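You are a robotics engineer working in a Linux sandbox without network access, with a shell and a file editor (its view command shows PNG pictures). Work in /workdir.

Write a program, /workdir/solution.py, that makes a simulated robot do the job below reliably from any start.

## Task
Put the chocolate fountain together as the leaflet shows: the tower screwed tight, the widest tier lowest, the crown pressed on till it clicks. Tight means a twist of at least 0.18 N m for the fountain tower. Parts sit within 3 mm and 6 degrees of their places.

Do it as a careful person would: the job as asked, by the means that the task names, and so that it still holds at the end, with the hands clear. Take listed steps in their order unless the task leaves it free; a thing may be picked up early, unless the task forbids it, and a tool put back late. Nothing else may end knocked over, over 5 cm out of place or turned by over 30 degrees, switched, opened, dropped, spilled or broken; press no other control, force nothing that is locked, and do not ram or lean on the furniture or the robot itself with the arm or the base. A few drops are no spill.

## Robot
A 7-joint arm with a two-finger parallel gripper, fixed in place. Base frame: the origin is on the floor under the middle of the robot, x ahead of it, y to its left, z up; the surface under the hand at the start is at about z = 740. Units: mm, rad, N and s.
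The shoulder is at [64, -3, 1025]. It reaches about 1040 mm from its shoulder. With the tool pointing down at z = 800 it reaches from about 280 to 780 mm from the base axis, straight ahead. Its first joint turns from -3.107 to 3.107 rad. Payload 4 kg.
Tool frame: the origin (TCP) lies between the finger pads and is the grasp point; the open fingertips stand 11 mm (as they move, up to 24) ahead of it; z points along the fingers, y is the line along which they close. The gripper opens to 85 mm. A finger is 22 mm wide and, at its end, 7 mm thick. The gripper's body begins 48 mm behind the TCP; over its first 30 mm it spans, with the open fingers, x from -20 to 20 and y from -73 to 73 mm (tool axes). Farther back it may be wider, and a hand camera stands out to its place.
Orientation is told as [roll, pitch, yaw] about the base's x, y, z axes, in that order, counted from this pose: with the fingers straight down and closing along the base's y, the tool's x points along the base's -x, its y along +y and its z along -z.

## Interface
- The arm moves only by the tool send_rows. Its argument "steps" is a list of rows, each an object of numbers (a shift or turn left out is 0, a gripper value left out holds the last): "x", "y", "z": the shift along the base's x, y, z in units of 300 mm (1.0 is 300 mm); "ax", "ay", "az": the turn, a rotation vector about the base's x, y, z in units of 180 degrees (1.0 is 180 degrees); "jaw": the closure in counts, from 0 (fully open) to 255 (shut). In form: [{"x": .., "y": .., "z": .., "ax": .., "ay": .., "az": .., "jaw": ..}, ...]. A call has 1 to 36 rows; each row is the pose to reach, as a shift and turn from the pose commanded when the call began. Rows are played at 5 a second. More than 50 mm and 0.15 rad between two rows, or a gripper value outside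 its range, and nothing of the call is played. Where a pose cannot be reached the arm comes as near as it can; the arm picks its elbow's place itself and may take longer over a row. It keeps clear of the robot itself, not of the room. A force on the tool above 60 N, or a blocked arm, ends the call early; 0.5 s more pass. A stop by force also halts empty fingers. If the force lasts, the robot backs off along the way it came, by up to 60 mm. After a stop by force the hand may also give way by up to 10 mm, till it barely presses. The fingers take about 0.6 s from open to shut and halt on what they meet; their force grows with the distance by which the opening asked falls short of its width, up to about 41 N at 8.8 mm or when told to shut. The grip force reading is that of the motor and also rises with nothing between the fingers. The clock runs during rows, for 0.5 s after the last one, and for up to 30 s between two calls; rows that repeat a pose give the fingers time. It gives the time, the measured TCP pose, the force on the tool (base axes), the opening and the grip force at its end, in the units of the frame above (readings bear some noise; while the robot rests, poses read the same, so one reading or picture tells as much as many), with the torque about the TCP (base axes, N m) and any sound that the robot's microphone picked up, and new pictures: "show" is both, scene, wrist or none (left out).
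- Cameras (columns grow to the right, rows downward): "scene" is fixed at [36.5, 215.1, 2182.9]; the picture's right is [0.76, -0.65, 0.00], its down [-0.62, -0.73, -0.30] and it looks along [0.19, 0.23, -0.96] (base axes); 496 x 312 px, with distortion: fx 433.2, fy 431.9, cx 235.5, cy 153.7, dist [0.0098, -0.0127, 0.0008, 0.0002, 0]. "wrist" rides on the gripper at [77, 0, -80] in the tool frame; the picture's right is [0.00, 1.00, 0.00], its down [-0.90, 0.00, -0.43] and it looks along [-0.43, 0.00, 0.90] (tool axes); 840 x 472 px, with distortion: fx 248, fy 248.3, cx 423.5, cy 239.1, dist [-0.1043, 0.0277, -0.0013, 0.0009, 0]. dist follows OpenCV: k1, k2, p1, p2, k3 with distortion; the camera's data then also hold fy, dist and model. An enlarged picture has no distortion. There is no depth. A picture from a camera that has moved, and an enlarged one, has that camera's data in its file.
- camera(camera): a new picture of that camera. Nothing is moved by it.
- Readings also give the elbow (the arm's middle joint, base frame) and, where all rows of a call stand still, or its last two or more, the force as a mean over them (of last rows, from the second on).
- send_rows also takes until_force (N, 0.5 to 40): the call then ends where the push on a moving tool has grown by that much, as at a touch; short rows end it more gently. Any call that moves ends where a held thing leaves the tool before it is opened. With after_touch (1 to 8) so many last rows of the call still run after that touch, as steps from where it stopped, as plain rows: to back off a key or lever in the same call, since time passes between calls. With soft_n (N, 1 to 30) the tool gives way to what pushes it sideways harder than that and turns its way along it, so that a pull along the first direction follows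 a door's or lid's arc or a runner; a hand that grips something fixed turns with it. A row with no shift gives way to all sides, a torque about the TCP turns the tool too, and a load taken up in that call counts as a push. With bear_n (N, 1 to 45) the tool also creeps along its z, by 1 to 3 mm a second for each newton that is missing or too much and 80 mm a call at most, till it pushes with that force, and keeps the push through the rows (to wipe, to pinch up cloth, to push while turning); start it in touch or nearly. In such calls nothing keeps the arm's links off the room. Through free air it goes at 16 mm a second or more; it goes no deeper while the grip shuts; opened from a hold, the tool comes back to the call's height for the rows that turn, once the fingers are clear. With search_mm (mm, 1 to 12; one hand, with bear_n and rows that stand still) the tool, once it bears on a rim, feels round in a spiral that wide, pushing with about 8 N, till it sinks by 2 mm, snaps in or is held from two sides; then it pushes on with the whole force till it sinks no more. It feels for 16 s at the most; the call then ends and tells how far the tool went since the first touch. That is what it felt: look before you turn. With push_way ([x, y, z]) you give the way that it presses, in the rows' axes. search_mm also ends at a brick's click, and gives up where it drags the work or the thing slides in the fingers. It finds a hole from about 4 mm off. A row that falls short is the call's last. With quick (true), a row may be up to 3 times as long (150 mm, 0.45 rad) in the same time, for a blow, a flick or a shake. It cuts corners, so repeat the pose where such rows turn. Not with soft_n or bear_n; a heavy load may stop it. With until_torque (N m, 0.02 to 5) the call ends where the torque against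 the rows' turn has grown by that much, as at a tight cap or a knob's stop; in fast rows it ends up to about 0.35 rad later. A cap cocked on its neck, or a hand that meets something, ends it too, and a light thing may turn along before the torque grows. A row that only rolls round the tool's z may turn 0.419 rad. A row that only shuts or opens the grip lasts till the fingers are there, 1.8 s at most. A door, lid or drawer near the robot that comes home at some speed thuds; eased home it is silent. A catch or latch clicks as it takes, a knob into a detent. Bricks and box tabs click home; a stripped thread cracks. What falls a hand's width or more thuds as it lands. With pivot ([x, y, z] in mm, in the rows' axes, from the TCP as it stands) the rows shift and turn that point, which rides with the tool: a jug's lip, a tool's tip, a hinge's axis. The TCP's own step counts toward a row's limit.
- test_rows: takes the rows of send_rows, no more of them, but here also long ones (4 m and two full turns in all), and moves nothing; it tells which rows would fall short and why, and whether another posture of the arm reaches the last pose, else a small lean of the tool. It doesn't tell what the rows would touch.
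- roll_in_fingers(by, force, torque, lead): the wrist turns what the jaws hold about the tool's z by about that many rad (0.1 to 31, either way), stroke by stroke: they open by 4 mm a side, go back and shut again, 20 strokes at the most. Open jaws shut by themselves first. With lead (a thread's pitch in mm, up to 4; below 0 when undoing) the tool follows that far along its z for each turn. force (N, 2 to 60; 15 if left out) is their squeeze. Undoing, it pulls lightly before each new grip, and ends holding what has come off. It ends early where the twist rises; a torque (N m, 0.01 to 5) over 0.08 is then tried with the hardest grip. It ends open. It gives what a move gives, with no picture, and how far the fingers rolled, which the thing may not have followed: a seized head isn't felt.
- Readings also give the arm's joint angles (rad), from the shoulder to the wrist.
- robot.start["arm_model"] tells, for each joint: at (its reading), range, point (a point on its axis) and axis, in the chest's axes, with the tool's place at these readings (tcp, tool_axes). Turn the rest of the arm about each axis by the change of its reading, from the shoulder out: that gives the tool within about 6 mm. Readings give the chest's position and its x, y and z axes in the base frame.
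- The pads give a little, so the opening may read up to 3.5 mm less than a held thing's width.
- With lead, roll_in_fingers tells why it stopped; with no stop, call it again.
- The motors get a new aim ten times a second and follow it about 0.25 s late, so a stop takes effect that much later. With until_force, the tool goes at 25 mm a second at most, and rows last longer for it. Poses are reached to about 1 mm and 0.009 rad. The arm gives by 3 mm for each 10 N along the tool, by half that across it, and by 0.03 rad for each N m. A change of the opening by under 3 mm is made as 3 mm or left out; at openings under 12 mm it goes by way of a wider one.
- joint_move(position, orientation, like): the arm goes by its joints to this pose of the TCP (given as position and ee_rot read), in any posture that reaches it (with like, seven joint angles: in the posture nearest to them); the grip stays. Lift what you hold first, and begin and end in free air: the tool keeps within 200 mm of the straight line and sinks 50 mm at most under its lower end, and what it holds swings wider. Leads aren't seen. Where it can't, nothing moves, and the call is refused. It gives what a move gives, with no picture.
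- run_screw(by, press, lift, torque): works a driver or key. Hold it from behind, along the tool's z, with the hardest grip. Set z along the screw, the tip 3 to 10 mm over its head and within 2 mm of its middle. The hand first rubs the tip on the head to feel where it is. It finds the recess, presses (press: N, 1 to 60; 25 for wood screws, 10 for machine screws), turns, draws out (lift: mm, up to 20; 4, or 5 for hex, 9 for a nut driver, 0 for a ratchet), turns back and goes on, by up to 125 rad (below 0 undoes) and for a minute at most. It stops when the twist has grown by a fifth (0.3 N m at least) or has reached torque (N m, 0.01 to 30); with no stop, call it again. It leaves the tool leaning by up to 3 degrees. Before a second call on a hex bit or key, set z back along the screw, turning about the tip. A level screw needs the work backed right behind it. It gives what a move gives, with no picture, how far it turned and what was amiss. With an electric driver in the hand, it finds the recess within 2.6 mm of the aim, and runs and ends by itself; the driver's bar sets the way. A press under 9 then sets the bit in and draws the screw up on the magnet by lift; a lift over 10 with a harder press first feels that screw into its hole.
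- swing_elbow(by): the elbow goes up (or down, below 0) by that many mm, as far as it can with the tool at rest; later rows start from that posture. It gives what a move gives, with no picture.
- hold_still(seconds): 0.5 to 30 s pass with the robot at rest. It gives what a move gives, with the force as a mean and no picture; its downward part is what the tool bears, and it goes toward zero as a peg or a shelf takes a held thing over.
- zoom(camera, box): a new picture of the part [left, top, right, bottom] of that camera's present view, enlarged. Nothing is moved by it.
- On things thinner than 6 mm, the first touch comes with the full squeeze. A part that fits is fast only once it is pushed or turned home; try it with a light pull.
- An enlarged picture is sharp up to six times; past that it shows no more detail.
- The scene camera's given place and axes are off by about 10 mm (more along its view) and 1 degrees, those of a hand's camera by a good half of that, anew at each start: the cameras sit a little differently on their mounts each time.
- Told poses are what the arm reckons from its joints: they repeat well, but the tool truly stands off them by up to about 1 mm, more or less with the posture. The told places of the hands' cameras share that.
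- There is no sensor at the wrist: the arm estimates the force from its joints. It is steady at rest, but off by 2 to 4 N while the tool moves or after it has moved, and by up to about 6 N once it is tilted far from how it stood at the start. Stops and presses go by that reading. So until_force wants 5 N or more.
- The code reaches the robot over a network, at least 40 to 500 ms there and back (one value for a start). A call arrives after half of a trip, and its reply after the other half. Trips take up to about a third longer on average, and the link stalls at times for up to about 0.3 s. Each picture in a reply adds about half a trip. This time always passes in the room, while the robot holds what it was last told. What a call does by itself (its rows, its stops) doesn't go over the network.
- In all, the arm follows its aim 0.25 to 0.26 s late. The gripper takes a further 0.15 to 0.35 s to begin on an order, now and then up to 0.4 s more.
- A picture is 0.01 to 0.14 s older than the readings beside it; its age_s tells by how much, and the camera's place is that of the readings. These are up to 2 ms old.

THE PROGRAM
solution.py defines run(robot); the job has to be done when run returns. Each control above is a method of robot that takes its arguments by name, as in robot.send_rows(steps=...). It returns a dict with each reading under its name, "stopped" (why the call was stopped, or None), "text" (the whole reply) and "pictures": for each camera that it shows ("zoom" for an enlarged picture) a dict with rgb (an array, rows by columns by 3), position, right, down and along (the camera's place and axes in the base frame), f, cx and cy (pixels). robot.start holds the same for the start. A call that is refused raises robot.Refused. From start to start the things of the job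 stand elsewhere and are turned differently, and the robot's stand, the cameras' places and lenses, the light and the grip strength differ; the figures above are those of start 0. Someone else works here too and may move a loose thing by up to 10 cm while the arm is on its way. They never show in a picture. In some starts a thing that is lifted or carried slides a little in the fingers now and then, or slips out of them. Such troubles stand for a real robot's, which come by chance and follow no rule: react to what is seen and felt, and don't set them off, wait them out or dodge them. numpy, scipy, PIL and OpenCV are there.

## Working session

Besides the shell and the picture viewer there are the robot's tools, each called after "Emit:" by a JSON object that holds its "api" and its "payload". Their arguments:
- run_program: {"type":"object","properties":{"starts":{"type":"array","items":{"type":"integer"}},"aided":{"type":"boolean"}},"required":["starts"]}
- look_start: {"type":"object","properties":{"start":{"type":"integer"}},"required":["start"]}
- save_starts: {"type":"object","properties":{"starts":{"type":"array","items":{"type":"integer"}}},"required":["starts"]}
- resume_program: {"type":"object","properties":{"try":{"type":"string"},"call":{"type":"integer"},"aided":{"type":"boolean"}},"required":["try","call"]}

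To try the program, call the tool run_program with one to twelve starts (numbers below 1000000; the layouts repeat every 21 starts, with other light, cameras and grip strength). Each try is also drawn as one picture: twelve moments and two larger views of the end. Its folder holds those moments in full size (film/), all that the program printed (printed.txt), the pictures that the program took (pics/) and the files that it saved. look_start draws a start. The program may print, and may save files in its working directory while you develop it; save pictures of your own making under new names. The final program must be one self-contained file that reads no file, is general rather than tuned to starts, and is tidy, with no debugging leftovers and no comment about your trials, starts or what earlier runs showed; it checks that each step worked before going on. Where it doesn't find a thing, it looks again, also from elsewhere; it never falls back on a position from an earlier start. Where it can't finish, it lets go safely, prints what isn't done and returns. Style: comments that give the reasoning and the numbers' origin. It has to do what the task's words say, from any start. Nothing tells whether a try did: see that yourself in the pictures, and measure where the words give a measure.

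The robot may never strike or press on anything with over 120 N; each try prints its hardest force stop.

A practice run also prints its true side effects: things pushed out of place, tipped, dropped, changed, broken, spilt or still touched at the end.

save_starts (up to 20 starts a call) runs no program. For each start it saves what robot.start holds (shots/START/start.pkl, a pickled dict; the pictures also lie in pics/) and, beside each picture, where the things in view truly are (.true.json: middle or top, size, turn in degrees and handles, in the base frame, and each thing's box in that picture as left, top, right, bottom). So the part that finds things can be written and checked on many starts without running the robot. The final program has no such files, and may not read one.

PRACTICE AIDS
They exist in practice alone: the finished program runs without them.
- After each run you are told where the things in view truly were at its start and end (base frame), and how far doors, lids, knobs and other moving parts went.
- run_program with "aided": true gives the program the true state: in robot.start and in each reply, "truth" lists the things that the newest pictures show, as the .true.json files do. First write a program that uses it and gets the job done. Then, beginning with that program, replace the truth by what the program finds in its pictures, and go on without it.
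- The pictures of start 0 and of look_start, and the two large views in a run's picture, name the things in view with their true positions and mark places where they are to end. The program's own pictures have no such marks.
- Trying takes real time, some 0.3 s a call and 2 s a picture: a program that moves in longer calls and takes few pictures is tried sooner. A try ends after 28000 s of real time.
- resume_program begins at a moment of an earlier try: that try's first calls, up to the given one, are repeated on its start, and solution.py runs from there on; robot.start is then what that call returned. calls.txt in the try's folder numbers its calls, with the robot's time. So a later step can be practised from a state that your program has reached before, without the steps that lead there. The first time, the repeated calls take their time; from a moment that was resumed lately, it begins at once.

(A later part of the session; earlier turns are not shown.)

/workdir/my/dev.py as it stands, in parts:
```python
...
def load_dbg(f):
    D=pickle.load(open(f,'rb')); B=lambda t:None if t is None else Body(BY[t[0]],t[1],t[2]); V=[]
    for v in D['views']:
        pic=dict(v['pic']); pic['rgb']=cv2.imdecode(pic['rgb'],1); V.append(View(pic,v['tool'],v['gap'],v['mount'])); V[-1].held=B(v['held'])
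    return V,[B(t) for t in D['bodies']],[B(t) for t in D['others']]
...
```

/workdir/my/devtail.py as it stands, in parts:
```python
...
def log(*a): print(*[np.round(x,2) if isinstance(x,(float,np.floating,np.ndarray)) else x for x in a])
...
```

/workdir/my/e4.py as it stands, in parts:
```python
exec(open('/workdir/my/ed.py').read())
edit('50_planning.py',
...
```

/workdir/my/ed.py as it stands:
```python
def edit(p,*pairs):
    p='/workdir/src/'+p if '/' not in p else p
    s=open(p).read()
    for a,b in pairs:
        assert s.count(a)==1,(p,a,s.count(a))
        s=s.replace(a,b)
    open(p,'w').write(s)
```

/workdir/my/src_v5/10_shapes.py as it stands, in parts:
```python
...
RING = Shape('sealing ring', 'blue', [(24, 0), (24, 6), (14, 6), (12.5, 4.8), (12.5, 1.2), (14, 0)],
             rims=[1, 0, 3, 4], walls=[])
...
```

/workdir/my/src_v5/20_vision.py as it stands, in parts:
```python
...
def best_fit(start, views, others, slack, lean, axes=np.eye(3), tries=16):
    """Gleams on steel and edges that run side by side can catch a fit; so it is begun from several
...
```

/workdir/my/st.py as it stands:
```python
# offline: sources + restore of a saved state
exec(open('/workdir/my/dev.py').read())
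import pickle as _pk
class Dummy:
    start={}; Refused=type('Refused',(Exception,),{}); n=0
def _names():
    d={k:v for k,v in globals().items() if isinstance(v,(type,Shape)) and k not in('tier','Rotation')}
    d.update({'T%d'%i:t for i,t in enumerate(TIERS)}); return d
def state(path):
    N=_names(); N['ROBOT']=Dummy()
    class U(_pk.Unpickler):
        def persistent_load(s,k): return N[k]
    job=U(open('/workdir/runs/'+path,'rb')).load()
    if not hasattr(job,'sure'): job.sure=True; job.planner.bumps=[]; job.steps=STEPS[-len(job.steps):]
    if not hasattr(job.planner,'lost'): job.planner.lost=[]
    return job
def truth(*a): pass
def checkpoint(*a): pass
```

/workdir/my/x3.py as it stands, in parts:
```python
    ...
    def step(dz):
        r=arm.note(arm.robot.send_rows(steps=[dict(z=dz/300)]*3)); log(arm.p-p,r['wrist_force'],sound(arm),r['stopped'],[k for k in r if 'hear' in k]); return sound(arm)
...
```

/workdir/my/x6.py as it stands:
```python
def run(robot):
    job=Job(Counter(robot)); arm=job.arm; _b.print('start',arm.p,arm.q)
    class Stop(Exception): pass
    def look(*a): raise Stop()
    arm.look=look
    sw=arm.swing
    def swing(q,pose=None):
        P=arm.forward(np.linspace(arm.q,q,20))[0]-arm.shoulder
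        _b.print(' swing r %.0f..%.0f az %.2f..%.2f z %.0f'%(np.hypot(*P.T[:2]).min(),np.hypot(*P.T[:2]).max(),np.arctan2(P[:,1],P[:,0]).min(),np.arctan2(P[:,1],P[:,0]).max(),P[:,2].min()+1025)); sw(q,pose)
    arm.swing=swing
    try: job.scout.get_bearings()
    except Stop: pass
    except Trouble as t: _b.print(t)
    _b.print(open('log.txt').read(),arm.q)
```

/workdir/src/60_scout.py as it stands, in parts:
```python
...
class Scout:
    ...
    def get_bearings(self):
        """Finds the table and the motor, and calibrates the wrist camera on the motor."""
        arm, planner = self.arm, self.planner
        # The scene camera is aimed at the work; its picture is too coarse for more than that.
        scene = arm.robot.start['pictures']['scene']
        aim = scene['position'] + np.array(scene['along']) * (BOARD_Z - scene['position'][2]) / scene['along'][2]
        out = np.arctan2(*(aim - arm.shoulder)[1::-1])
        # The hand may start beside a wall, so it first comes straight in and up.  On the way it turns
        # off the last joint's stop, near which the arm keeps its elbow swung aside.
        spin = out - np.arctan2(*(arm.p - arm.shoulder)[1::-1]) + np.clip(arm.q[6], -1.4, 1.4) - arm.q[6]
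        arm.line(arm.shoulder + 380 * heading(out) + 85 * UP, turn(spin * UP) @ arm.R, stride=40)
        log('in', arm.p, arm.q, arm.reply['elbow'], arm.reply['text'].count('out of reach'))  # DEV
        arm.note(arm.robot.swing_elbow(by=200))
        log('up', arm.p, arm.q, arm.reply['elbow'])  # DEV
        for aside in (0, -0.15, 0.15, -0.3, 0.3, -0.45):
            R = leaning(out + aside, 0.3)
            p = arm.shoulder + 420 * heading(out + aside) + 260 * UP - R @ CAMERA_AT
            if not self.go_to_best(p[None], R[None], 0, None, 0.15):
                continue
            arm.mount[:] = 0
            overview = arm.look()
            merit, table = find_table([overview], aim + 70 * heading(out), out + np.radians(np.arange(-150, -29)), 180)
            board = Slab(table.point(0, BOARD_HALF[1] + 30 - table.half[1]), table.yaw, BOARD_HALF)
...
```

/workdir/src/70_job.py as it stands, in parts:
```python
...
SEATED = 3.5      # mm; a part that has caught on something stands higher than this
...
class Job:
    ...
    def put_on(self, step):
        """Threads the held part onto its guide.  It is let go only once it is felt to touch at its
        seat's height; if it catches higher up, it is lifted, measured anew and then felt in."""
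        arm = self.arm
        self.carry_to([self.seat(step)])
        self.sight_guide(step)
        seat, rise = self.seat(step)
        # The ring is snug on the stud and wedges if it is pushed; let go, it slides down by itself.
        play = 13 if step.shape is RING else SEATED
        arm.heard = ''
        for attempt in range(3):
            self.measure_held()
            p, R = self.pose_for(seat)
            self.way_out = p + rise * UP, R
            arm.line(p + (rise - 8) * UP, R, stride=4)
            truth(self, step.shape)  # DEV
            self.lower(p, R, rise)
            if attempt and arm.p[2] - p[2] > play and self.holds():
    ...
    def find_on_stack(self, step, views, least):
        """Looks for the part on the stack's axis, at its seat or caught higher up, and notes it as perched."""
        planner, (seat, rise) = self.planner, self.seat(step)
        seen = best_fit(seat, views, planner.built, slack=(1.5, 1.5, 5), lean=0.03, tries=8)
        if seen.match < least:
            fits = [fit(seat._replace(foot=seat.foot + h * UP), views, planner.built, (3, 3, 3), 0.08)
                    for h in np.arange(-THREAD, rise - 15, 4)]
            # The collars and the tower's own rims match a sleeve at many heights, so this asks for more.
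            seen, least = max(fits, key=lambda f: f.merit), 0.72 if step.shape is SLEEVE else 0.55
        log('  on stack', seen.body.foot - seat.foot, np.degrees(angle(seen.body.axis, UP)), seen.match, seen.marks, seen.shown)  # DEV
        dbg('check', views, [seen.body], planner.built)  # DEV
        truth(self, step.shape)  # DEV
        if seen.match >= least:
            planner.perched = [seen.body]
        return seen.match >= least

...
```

```bash
cd /workdir && cat > /tmp/e5.py <<'EOF'
exec(open('/workdir/my/ed.py').read())
s=open('/workdir/src/60_scout.py').read()
a=s.index("        # The hand may start beside a wall"); b=s.index("        for aside in (0, -0.15")
s=s[:a]+"""        # The arm may start beside a wall and with its elbow anywhere.  So it first draws in, facing the work,
        # with the upper arm upright: from there the first and third joints can be set straight on the spot.
        first = np.clip(arm.q[0], out - 2.8, out + 2.8)
        wrist = (0, 1.69) if arm.q[5] > 0 else (np.copysign(2.9, arm.q[4]), -1.69)
        arm.swing(np.array([first, 0, first - out, 1.45, *wrist, np.clip(arm.q[6], -2.7, 2.7)]))
        log('in', arm.p, arm.q, arm.reply['elbow'])  # DEV
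"""+s[b:]
open('/workdir/src/60_scout.py','w').write(s)
edit('/workdir/src/70_job.py',
("""            # The collars and the tower's own rims match a sleeve at many heights, so this asks for more.
""","""            if step.shape is RING:          # it may hang cocked on the stud
                fits.append(best_fit(max(fits, key=lambda f: f.merit).body, views, planner.built, (3, 3, 5), 0.25))
            # The collars and the tower's own rims match a sleeve at many heights, so this asks for more.
"""),
("""        # The ring is snug on the stud and wedges if it is pushed; let go, it slides down by itself.
        play = 13 if step.shape is RING else SEATED
""","""        # The fingertips stand out below the ring; once it is well on the stud, it slides the rest by itself.
        play = 9.5 if step.shape is RING else SEATED
"""))
EOF
python3 /tmp/e5.py; python3 my/build.py my/x6.py; cat > /tmp/a5.py <<'EOF'
exec(open('/workdir/my/st.py').read())
job=state('035_start44/state_122.pkl'); step=job.steps[0]
for f in ('020','021','023'):
    V,B,O=load_dbg('/workdir/runs/035_start44/dbg/%s_check.pkl'%f)
    job.find_on_stack(step,V,0.95)
EOF
python3 /tmp/a5.py
```

```text
1960 lines
  on stack [ 0.63  0.07 11.66] 4.61 0.92 0.99 0.89
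  on stack [ 0.24 -0.67 12.24] 20.2 0.95 0.97 0.89
  on stack [-0.2  -0.39 11.69] 23.05 0.94 0.98 0.86
```

Emit:
{"api": "run_program", "payload": {"starts": [34,45,6,33], "aided": true}}

```text
start 34: the program ran to its end; ended at 15 s after 6 calls; force stops 0; side effects: none; picture: runs/037_start34/film.png
truly, at the start (base frame, mm): fountain motor middle [314.0, 392.0, 806.0], turned 46.0 degrees; fountain bowl middle [126.0, 632.0, 773.0], turned -43.0 degrees; sealing ring middle [276.0, 565.0, 763.0], turned -43.0 degrees; spiral auger middle [542.0, 307.0, 853.0], turned -43.0 degrees; widest tier middle [102.0, 439.0, 770.0], turned -43.0 degrees; spacer sleeve middle [516.0, 260.0, 763.0], turned 136.0 degrees; wide tier middle [287.0, 204.0, 769.0], turned -126.0 degrees; spacer sleeve middle [501.0, 29.0, 763.0], turned -149.0 degrees; narrow tier middle [-66.0, 523.0, 768.0], turned 52.0 degrees; spacer sleeve middle [437.0, 302.0, 763.0], turned -26.0 degrees; narrowest tier middle [434.0, 92.0, 767.0], turned -43.0 degrees; fountain tower middle [625.0, 253.0, 769.0], turned 132.0 degrees; fountain crown middle [593.0, 109.0, 763.0], turned -92.0 degrees
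truly, at the end (base frame, mm): fountain motor middle [314.0, 392.0, 806.0], turned 46.0 degrees; fountain bowl middle [126.0, 632.0, 773.0], turned -43.0 degrees; sealing ring middle [276.0, 565.0, 763.0], turned -43.0 degrees; spiral auger middle [542.0, 307.0, 853.0], turned -43.0 degrees; widest tier middle [102.0, 439.0, 770.0], turned -43.0 degrees; spacer sleeve middle [516.0, 260.0, 763.0], turned 136.0 degrees; wide tier middle [287.0, 204.0, 769.0], turned -126.0 degrees; spacer sleeve middle [501.0, 29.0, 763.0], turned -149.0 degrees; narrow tier middle [-66.0, 523.0, 768.0], turned 52.0 degrees; spacer sleeve middle [437.0, 302.0, 763.0], turned -26.0 degrees; narrowest tier middle [434.0, 92.0, 767.0], turned -43.0 degrees; fountain tower middle [625.0, 253.0, 769.0], turned 132.0 degrees; fountain crown middle [593.0, 109.0, 763.0], turned -92.0 degrees; fountain board middle [292.0, 385.0, 766.0], turned -43.0 degrees
start [ 369.5  -68.8 1041.4] [-2.2  -0.49 -1.39  1.81 -0.49  1.45 -2.24]
 swing r 310..317 az -0.22..1.06 z 1040
 swing r 310..370 az 0.98..1.06 z 1166
in [ 211.7  270.2 1174.3] [-1.61 -0.01 -2.58  1.44 -0.    1.69 -2.24] [42.9, 6.9, 1445.9]
 [ 0.92 -0.08 -0.04  1.53 -0.01  1.39  0.01]

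start 45: the program ran to its end; ended at 15 s after 6 calls; force stops 0; side effects: none; picture: runs/037_start45/film.png
truly, at the start (base frame, mm): fountain motor middle [283.0, 304.0, 806.0], turned 136.0 degrees; fountain bowl middle [199.0, 646.0, 773.0], turned -45.0 degrees; sealing ring middle [347.0, 575.0, 763.0], turned -45.0 degrees; spiral auger middle [605.0, 310.0, 853.0], turned -45.0 degrees; widest tier middle [169.0, 453.0, 770.0], turned -45.0 degrees; spacer sleeve middle [698.0, 150.0, 758.0], turned 98.0 degrees; wide tier middle [460.0, 250.0, 769.0], turned -126.0 degrees; spacer sleeve middle [405.0, 407.0, 763.0], turned 2.0 degrees; narrow tier middle [50.0, 547.0, 768.0], turned -45.0 degrees; spacer sleeve middle [758.0, 241.0, 758.0], turned 34.0 degrees; narrowest tier middle [535.0, 120.0, 767.0], turned 141.0 degrees; fountain tower middle [332.0, 442.0, 772.0], turned -157.0 degrees; fountain crown middle [629.0, 192.0, 766.0], turned 129.0 degrees
truly, at the end (base frame, mm): fountain motor middle [283.0, 304.0, 806.0], turned 136.0 degrees; fountain bowl middle [199.0, 646.0, 773.0], turned -45.0 degrees; sealing ring middle [347.0, 575.0, 763.0], turned -45.0 degrees; spiral auger middle [605.0, 310.0, 853.0], turned -45.0 degrees; widest tier middle [169.0, 453.0, 770.0], turned -45.0 degrees; spacer sleeve middle [698.0, 150.0, 758.0], turned 98.0 degrees; wide tier middle [460.0, 250.0, 769.0], turned -126.0 degrees; spacer sleeve middle [405.0, 407.0, 763.0], turned 2.0 degrees; narrow tier middle [50.0, 547.0, 768.0], turned -45.0 degrees; spacer sleeve middle [758.0, 241.0, 758.0], turned 34.0 degrees; narrowest tier middle [535.0, 120.0, 767.0], turned 141.0 degrees; fountain tower middle [332.0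, 442.0, 772.0], turned -157.0 degrees; fountain crown middle [629.0, 192.0, 766.0], turned 129.0 degrees
start [ 361.5 -102.9 1094.3] [-2.23 -0.32 -1.46  1.66 -0.32  1.52 -2.35]
 swing r 310..319 az -0.33..0.93 z 1092
 swing r 310..370 az 0.86..0.93 z 1166
in [ 243.8  248.4 1174. ] [-1.68 -0.01 -2.53  1.44 -0.    1.69 -2.35] [44.0, 8.1, 1446.0]
 [ 0.81 -0.08 -0.04  1.53 -0.01  1.39  0.01]

start 6: the program ran to its end; ended at 11 s after 4 calls; force stops 0; side effects: none; picture: runs/037_start6/film.png
truly, at the start (base frame, mm): fountain motor middle [282.0, 509.0, 806.0], turned -46.0 degrees; fountain bowl middle [140.0, 776.0, 773.0], turned -46.0 degrees; sealing ring middle [288.0, 704.0, 763.0], turned -46.0 degrees; spiral auger middle [543.0, 435.0, 853.0], turned -46.0 degrees; widest tier middle [108.0, 584.0, 770.0], turned -46.0 degrees; spacer sleeve middle [591.0, 483.0, 758.0], turned -8.0 degrees; wide tier middle [347.0, 328.0, 769.0], turned -46.0 degrees; spacer sleeve middle [516.0, 164.0, 759.0], turned -62.0 degrees; narrow tier middle [-19.0, 720.0, 768.0], turned -133.0 degrees; spacer sleeve middle [611.0, 314.0, 763.0], turned -145.0 degrees; narrowest tier middle [401.0, 185.0, 767.0], turned -133.0 degrees; fountain tower middle [511.0, 540.0, 769.0], turned 20.0 degrees; fountain crown middle [636.0, 413.0, 766.0], turned -75.0 degrees
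truly, at the end (base frame, mm): fountain motor middle [282.0, 509.0, 806.0], turned -46.0 degrees; fountain bowl middle [140.0, 776.0, 773.0], turned -46.0 degrees; sealing ring middle [288.0, 704.0, 763.0], turned -46.0 degrees; spiral auger middle [543.0, 435.0, 853.0], turned -46.0 degrees; widest tier middle [108.0, 584.0, 770.0], turned -46.0 degrees; spacer sleeve middle [591.0, 483.0, 758.0], turned -8.0 degrees; wide tier middle [347.0, 328.0, 769.0], turned -46.0 degrees; spacer sleeve middle [516.0, 164.0, 759.0], turned -62.0 degrees; narrow tier middle [-19.0, 720.0, 768.0], turned -133.0 degrees; spacer sleeve middle [611.0, 314.0, 763.0], turned -145.0 degrees; narrowest tier middle [401.0, 185.0, 767.0], turned -133.0 degrees; fountain tower middle [511.0, 540.0, 769.0], turned 20.0 degrees; fountain crown middle [636.0, 413.0, 766.0], turned -75.0 degrees
start [ 373.1   51.4 1029.9] [ 2.12 -0.66  1.27  1.89  0.63  1.49  2.16]
 swing r 299..323 az 0.16..1.10 z 1030
 swing r 322..370 az 1.07..1.10 z 1173
in [ 206.7  287.5 1174.2] [2.13 0.   1.05 1.45 0.   1.69 2.16] [64.0, 9.1, 1446.1]
 [ 1.11 -0.08  0.04  1.53  0.    1.39  0.  ]

start 33: the program ran to its end; ended at 16 s after 6 calls; force stops 0; side effects: none; picture: runs/037_start33/film.png
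truly, at the start (base frame, mm): fountain motor middle [346.0, 371.0, 806.0], turned -45.0 degrees; fountain bowl middle [201.0, 636.0, 773.0], turned -45.0 degrees; sealing ring middle [350.0, 565.0, 763.0], turned -45.0 degrees; spiral auger middle [608.0, 300.0, 853.0], turned -45.0 degrees; widest tier middle [136.0, 422.0, 770.0], turned 58.0 degrees; spacer sleeve middle [270.0, 283.0, 763.0], turned -55.0 degrees; wide tier middle [413.0, 191.0, 769.0], turned -45.0 degrees; spacer sleeve middle [483.0, 266.0, 763.0], turned 176.0 degrees; narrow tier middle [-7.0, 573.0, 768.0], turned 59.0 degrees; spacer sleeve middle [701.0, 266.0, 763.0], turned 122.0 degrees; narrowest tier middle [489.0, 39.0, 767.0], turned -96.0 degrees; fountain tower middle [542.0, 116.0, 773.0], turned 152.0 degrees; fountain crown middle [650.0, 357.0, 761.0], turned 36.0 degrees
truly, at the end (base frame, mm): fountain motor middle [346.0, 371.0, 806.0], turned -45.0 degrees; fountain bowl middle [201.0, 636.0, 773.0], turned -45.0 degrees; sealing ring middle [350.0, 565.0, 763.0], turned -45.0 degrees; spiral auger middle [608.0, 300.0, 853.0], turned -45.0 degrees; widest tier middle [136.0, 422.0, 770.0], turned 58.0 degrees; spacer sleeve middle [270.0, 283.0, 763.0], turned -55.0 degrees; wide tier middle [413.0, 191.0, 769.0], turned -45.0 degrees; spacer sleeve middle [483.0, 266.0, 763.0], turned 176.0 degrees; narrow tier middle [-7.0, 573.0, 768.0], turned 59.0 degrees; spacer sleeve middle [701.0, 266.0, 763.0], turned 122.0 degrees; narrowest tier middle [489.0, 39.0, 767.0], turned -96.0 degrees; fountain tower middle [542.0, 116.0, 773.0], turned 152.0 degrees; fountain crown middle [650.0, 357.0, 761.0], turned 36.0 degrees
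start [ 447.7 -105.9 1037.7] [ 0.22  0.26  0.64  1.63 -0.16  1.31 -2.7 ]
 swing r 307..402 az -0.27..0.76 z 1038
 swing r 307..370 az 0.75..0.76 z 1174
in [ 282.1  211.  1173.8] [ 0.33 -0.   -0.43  1.45  0.    1.69 -2.7 ] [58.1, -7.1, 1446.0]
 [ 0.71 -0.08 -0.03  1.53 -0.    1.39  0.  ]
```

```bash
cd /workdir && for s in 33 36 37 39; do echo "== $s"; grep -v "TRUTH\|dbg\|vantage" runs/035_start$s/log.txt | grep -B5 -A7 "NOTE.*left the tool" | grep -v "seen\|^--\|SWING\|stack\|missing" | cut -c1-150; done
```

```text
== 33
  gap 44.3 28.2 [-0.7, -0.3, -0.1]
  lifted [-0.82 -0.24 35.25]
  held [ 0.42  0.42 -0.12] [0.11 0.12 0.18] y 0.47 -0.0 0.89 0.95
  route 2 [0.55 0.66 0.05 0.3  0.2  0.36 0.86]
  NOTE 461.6 None the held thing left the tool; the commanded pose is now the measured one [126.1 426.1 918.4] 3.7
Setback: the arm fell short on its way (the held thing left the tool; the commanded pose is now the measured one).
== checkpoint 201 widest tier t=462 real 594
  found widest tier foot [135.  426.2 752.4] tilt 0.4 az -49 0.86
== checkpoint 215 widest tier t=489 real 616
== 36
  gap 42.9 35.4 [3.0, -0.4, 0.4]
  lifted [ 0.15  0.54 34.36]
  held [ 0.92  0.05 -0.43] [ 0.1  -0.17  0.17] y 0.6 0.0 0.89 0.83
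  route 2 [0.41 0.58 0.07 0.26 0.15 0.39 0.68]
  NOTE 493.0 None the held thing left the tool; the commanded pose is now the measured one [159.7 523.4 893.6] 6.9
Setback: the arm fell short on its way (the held thing left the tool; the commanded pose is now the measured one).
== checkpoint 200 widest tier t=493 real 648
  found widest tier foot [168.  524.3 752.2] tilt 0.2 az -172 0.83
== checkpoint 217 widest tier t=526 real 669
== 37
  gap 43.7 22.8 [-0.1, 2.0, -1.5]
  lifted [ 0.59  0.08 36.19]
  held [-0.11  0.4  -0.58] [-0.07 -0.19 -0.02] y 0.26 -0.0 0.97 0.98
  route 1 [0.75 0.66 0.03 0.84 0.03 1.15 0.4 ]
  NOTE 911.1 None the held thing left the tool; the commanded pose is now the measured one [526.1 309.3 899.9] 5.7
Setback: the arm fell short on its way (the held thing left the tool; the commanded pose is now the measured one).
== checkpoint 427 narrowest tier t=911 real 1088
  found narrowest tier foot [536.2 293.  752.9] tilt 1.4 az -71 0.67
== checkpoint 440 narrowest tier t=932 real 1102
== 39
  gap 41.8 26.6 [0.3, 0.7, -0.7]
  lifted [-0.62 -0.43 35.43]
  held [ 0.31 -0.46 -0.3 ] [-0.09  0.1  -0.15] y -0.16 -0.0 0.84 0.89
  route 1 [1.56 0.61 2.22 0.94 5.9  0.11 6.43]
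  NOTE 776.0 None the held thing left the tool; the commanded pose is now the measured one [461.4 359.1 831.1] 0.0
Setback: the arm fell short on its way (the held thing left the tool; the commanded pose is now the measured one).
== checkpoint 312 spacer sleeve t=776 real 877
  found spacer sleeve foot [472.2 340.7 752.3] tilt 0.7 az 158 0.59
== checkpoint 327 spacer sleeve t=807 real 900
  gap 44.3 27.9 [-0.7, 2.3, 1.5]
  lifted [ 0.56 -0.71 36.23]
  held [0.6  0.7  0.15] [-0.05  0.01 -0.13] y -0.08 -0.01 0.85 0.74
  route 2 [0.76 0.97 0.06 0.57 0.61 0.33 0.73]
  NOTE 924.8 None the held thing left the tool; the commanded pose is now the measured one [-21.4 695.1 931.6] 0.0
Setback: the arm fell short on its way (the held thing left the tool; the commanded pose is now the measured one).
== checkpoint 378 narrow tier t=925 real 1001
  found narrow tier foot [-45.6 714.9 753.1] tilt 1.3 az -62 0.66
== checkpoint 392 narrow tier t=952 real 1020
```

```bash
cd /workdir && for s in 38 42; do echo "== $s"; awk '/^grip tower/{f=1} /^grip auger/{exit} f' runs/035_start$s/log.txt | grep -v "TRUTH \(s\|w\|n\|fountain [blc]\)\|vantage" | cut -c1-150; done
```

```text
== 38
grip tower True 2.64 tilt 90.0 [-100.      0.     11.91] open 52
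  seen tower foot [472.4 394.4 773.6] tilt 90.2 az -22 moved [-0.06  0.59 -0.54] 0.07 0.1 1.0
    [dbg 018 take]
Setback: the tower is no longer where it was.
  TRUTH fountain motor [256.0, 491.0, 806.0] [752.0, 860.0] tilt 0 yaw -6.0
  TRUTH fountain tower [539.0, 294.0, 771.0] [738.0, 804.0] tilt 93 yaw 84.0
== checkpoint 102 tower t=194 real 276
stack 0.64 0.86 [ 1.21  0.27 -0.24]
  found tower foot [447.4 317.7 774.9] tilt 91.3 az -14 0.71
missing []
    [dbg 019 survey]
== checkpoint 113 tower t=212 real 302
grip tower True 4.02 tilt 90.0 [-125.      0.     11.91] open 52
  seen tower foot [444.9 318.  774.3] tilt 92.3 az -14 moved [-2.52  0.37 -2.16] 0.83 0.84 0.97
    [dbg 020 take]
  seen tower foot [444.8 318.  774.2] tilt 92.1 az -14 moved [-0.08  0.01  0.24] 0.83 0.79 0.97
    [dbg 021 take]
  gap 33.5 33.1 [0.6, 1.0, 0.1]
  lifted [-1.92  1.2  59.02]
  held [-0.81  0.17 -0.32] [ 0.   -0.11  0.14] y 0.05 0.0 0.76 0.76
    [dbg 022 held]
  route 1 [0.03 0.88 0.02 0.75 1.65 0.45 3.47]
  held [-0.08 -0.28 -0.15] [0.   0.04 0.09] y -0.08 0.0 0.78 0.78
    [dbg 023 held]
  route 1 [0.28 0.54 0.05 0.47 1.37 0.36 1.  ]
  guide [-0.73  0.21  0.88] 0.83 0.83
    [dbg 024 guide]
  route 1 [0.29 0.56 0.07 0.51 1.26 0.63 1.21]
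  held [ 0. -0.  0.] [-0.  0. -0.] y -0.08 0.0 0.78 0.78
    [dbg 025 held]
  TRUTH fountain motor [256.0, 491.0, 806.0] [752.0, 860.0] tilt 0 yaw -6.0
  TRUTH fountain tower [256.0, 491.0, 991.0] [894.0, 1087.0] tilt 0 yaw 156.0
  touch stopped in row 14: the force on the tool [-0.23 -0.1   5.39] [1.6, 1.2, 0.3] [-0.07, 0.14, 0.22]
  down stopped in row 14: the force o [-0.23 -0.1  -0.61]
  held [0.02 0.1  1.69] [-0.    0.61 -0.03] y -0.04 0.0 0.77 0.77
    [dbg 026 held]
  part off [-0.53  1.21 -1.09] tilt 0.37
  on stack [ 0.19  0.22 -0.52] 0.27 0.8 0.77 0.94
    [dbg 027 check]
  TRUTH fountain motor [256.0, 491.0, 806.0] [752.0, 860.0] tilt 0 yaw -6.0
  TRUTH fountain tower [256.0, 491.0, 952.0] [856.0, 1049.0] tilt 0 yaw 156.0
  seen tower foot [255.2 490.2 856.6] tilt 0.2 az 62 moved [-0.6   0.41  1.17] 0.88 0.68 1.0
    [dbg 028 take]
  seen tower foot [255.3 490.5 856.7] tilt 0.2 az 61 moved [0.1  0.34 0.01] 0.86 0.63 1.0
    [dbg 029 take]
  gap 34.1 33.6 [0.0, -0.7, 0.1]
  rolled 10.0 None [ 254.6  491.  1033.9]
  NOTE 434.3 None the twist at the wrist rose to the torque asked for [ 253.2  491.8 1020.9] 51.5
  rolled 8.73 the twist at the wrist rose to the torque asked for [ 253.2  491.8 1020.9]
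  on stack [-3.84  3.69  0.99] 0.43 0.91 0.8 1.0
    [dbg 030 check]
  TRUTH fountain motor [251.0, 495.0, 806.0] [752.0, 860.0] tilt 0 yaw -13.0
  TRUTH fountain tower [251.0, 495.0, 943.0] [847.0, 1040.0] tilt 0 yaw 144.0
  on stack [-4.01  3.65 -8.62] 0.4 0.89 0.76 1.0
    [dbg 031 check]
  TRUTH fountain motor [251.0, 495.0, 806.0] [752.0, 860.0] tilt 0 yaw -13.0
  TRUTH fountain tower [251.0, 495.0, 943.0] [847.0, 1040.0] tilt 0 yaw 144.0
  seen tower foot [251.3 494.5 847.6] tilt 0.3 az 141 moved [-0.3   0.49  0.23] 0.86 0.75 1.0
    [dbg 032 take]
  seen tower foot [251.3 494.2 847. ] tilt 0.4 az 138 moved [-0.1  -0.24 -0.56] 0.85 0.72 1.0
    [dbg 033 take]
  gap 32.8 34.3 [-0.2, -0.4, 0.0]
  NOTE 475.1 None the twist at the wrist rose to the torque asked for [ 249.9  495.6 1029.4] 50.4
  rolled 0.02 the twist at the wrist rose to the torque asked for [ 249.9  495.6 1029.4]
  on stack [-4.28  4.09 -0.64] 0.13 0.66 0.78 1.0
    [dbg 034 check]
  TRUTH fountain motor [251.0, 495.0, 806.0] [752.0, 860.0] tilt 0 yaw -13.0
  TRUTH fountain tower [251.0, 495.0, 943.0] [847.0, 1040.0] tilt 0 yaw 141.0
Setback: the tower is not seen to sit right.
  TRUTH fountain motor [251.0, 495.0, 806.0] [752.0, 860.0] tilt 0 yaw -13.0
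  TRUTH fountain tower [251.0, 495.0, 943.0] [847.0, 1040.0] tilt 0 yaw 141.0
== checkpoint 193 tower t=483 real 612
stack 0.55 0.74 [-3.78  4.59 -0.04]
missing ['tower']
    [dbg 035 survey]
  on stack [-0.21 -0.08 -7.65] 0.38 0.92 0.92 0.52
    [dbg 036 check]
  TRUTH fountain motor [251.0, 495.0, 806.0] [752.0, 860.0] tilt 0 yaw -13.0
  TRUTH fountain tower [251.0, 495.0, 943.0] [847.0, 1040.0] tilt 0 yaw 141.0
  seen tower foot [251.5 494.3 847.4] tilt 0.3 az 169 moved [-0.19 -0.25 -0.99] 0.88 0.75 1.0
    [dbg 037 take]
  seen tower foot [251.3 494.3 847.2] tilt 0.3 az 171 moved [-0.19  0.04 -0.12] 0.87 0.72 1.0
    [dbg 038 take]
  gap 34.1 34.0 [-1.0, -1.8, 0.2]
  NOTE 547.3 None the twist at the wrist rose to the torque asked for [ 250.5  494.9 1029.4] 51.2
  rolled 0.21 the twist at the wrist rose to the torque asked for [ 250.5  494.9 1029.4]
  on stack [-0.35 -0.55  1.08] 0.33 0.92 0.84 0.98
    [dbg 039 check]
  TRUTH fountain motor [251.0, 495.0, 806.0] [752.0, 860.0] tilt 0 yaw -13.0
  TRUTH fountain tower [251.0, 495.0, 943.0] [847.0, 1040.0] tilt 0 yaw 144.0
== checkpoint 227 auger t=553 real 673
== 42
grip tower True 4.02 tilt 75.0 [-120.74    0.     49.26] open 52
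  seen tower foot [467.5 602.  774.3] tilt 91.8 az -117 moved [-3.75  2.44 -0.77] 0.76 0.79 1.0
    [dbg 018 take]
  seen tower foot [467.5 602.1 774.3] tilt 91.7 az -117 moved [0.05 0.01 0.18] 0.75 0.78 1.0
    [dbg 019 take]
  gap 34.1 19.8 [-0.2, 0.0, 1.6]
  lifted [-1.57  2.15 61.66]
  wider 0.18 0.34
  held [33.98  0.11 56.01] [-0.06 29.45  0.13] y 0.35 0.0 0.34 0.34
    [dbg 020 held]
Setback: the tower lies askew in the fingers.
  TRUTH fountain motor [261.0, 524.0, 806.0] [752.0, 860.0] tilt 0 yaw -45.0
  TRUTH fountain tower [428.0, 512.0, 772.0] [741.0, 802.0] tilt 92 yaw 159.0
== checkpoint 112 tower t=214 real 323
stack 0.63 0.81 [-1.05 -0.55 -0.37]
  found tower foot [470.7 598.  774.7] tilt 91.5 az -117 0.79
missing []
    [dbg 021 survey]
== checkpoint 127 tower t=242 real 364
grip tower True 4.2 tilt 75.0 [-120.74    0.     49.26] open 52
  seen tower foot [471.1 598.1 774.7] tilt 91.9 az -117 moved [ 0.58  0.1  -0.58] 0.75 0.8 0.98
    [dbg 022 take]
  seen tower foot [471.  598.  774.5] tilt 91.7 az -117 moved [-0.08 -0.14  0.05] 0.75 0.8 0.98
    [dbg 023 take]
  gap 34.1 19.5 [0.3, 0.1, 1.3]
  lifted [ 0.82 -0.32 60.6 ]
  wider 0.16 0.44
  held [31.67 -0.78 60.57] [ 0.12 30.71  0.29] y 0.1 0.0 0.44 0.44
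    [dbg 024 held]
Setback: the tower lies askew in the fingers.
  TRUTH fountain motor [261.0, 524.0, 806.0] [752.0, 860.0] tilt 0 yaw -45.0
  TRUTH fountain tower [428.0, 511.0, 772.0] [738.0, 806.0] tilt 92 yaw 157.0
== checkpoint 144 tower t=292 real 433
stack 0.64 0.81 [ 0.18 -0.01 -0.37]
  found tower foot [470.  597.4 774.8] tilt 91.7 az -116 0.79
missing []
    [dbg 025 survey]
== checkpoint 159 tower t=319 real 466
grip tower True 4.32 tilt 75.0 [-120.74    0.     49.26] open 52
  seen tower foot [470.4 597.3 775.2] tilt 92.1 az -116 moved [ 0.42 -0.07 -0.28] 0.74 0.71 0.97
    [dbg 026 take]
  seen tower foot [470.3 597.3 775.2] tilt 92.0 az -116 moved [-0.01 -0.09  0.26] 0.74 0.72 0.97
    [dbg 027 take]
  gap 32.9 19.5 [0.1, 0.9, 0.5]
  lifted [ 0.69  0.24 61.44]
  held [-0.19  0.33 -0.73] [-0.01  0.   -0.05] y 0.08 -0.0 0.8 0.77
    [dbg 028 held]
  route 2 [0.11 0.42 0.   0.23 0.91 0.92 1.85]
  held [ 0.04 -0.28 -0.09] [0.02 0.03 0.08] y -0.05 0.0 0.82 0.87
    [dbg 029 held]
  route 1 [0.23 0.54 0.03 0.52 0.93 0.44 0.55]
  guide [0.7  0.38 0.23] 0.84 0.84
    [dbg 030 guide]
  route 1 [0.44 0.17 0.09 0.31 0.88 0.88 0.91]
  held [-0.  0.  0.] [0. 0. 0.] y -0.05 0.0 0.81 0.88
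    [dbg 031 held]
  TRUTH fountain motor [261.0, 524.0, 806.0] [752.0, 860.0] tilt 0 yaw -45.0
  TRUTH fountain tower [260.0, 524.0, 989.0] [893.0, 1086.0] tilt 0 yaw 5.0
  touch stopped in row 14: the force on the tool [ 0.89 -0.43  6.54] [2.0, -1.3, -0.6] [-0.1, 0.21, 0.18]
  down stopped in row 14: the force o [ 0.89 -0.43  0.54]
  held [-0.23 -0.23 -0.43] [ 0.03 -0.19  0.11] y -0.09 0.0 0.75 0.56
    [dbg 032 held]
  part off [ 0.71 -0.27  0.2 ] tilt 0.04
  on stack [ 0.84 -0.39  0.42] 0.06 0.78 0.59 1.0
    [dbg 033 check]
  TRUTH fountain motor [261.0, 524.0, 806.0] [752.0, 860.0] tilt 0 yaw -45.0
  TRUTH fountain tower [261.0, 524.0, 952.0] [856.0, 1049.0] tilt 0 yaw 5.0
  seen tower foot [259.4 524.5 856.5] tilt 0.2 az 11 moved [-0.95  0.45  0.12] 0.88 0.75 1.0
    [dbg 034 take]
  seen tower foot [259.6 524.6 856.6] tilt 0.1 az 7 moved [0.15 0.09 0.02] 0.85 0.7 1.0
    [dbg 035 take]
  gap 32.9 20.0 [-0.7, -0.9, 1.3]
  rolled 10.0 None [ 259.8  524.4 1033.4]
  NOTE 531.3 None the twist at the wrist rose to the torque asked for [ 259.9  523.6 1029.5] 49.9
  rolled 8.92 the twist at the wrist rose to the torque asked for [ 259.9  523.6 1029.5]
  on stack [-0.19  0.01  1.08] 0.13 0.92 0.8 0.97
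    [dbg 036 check]
  TRUTH fountain motor [261.0, 524.0, 806.0] [752.0, 860.0] tilt 0 yaw -45.0
  TRUTH fountain tower [261.0, 524.0, 943.0] [847.0, 1040.0] tilt 0 yaw -2.0
== checkpoint 219 auger t=539 real 672
```

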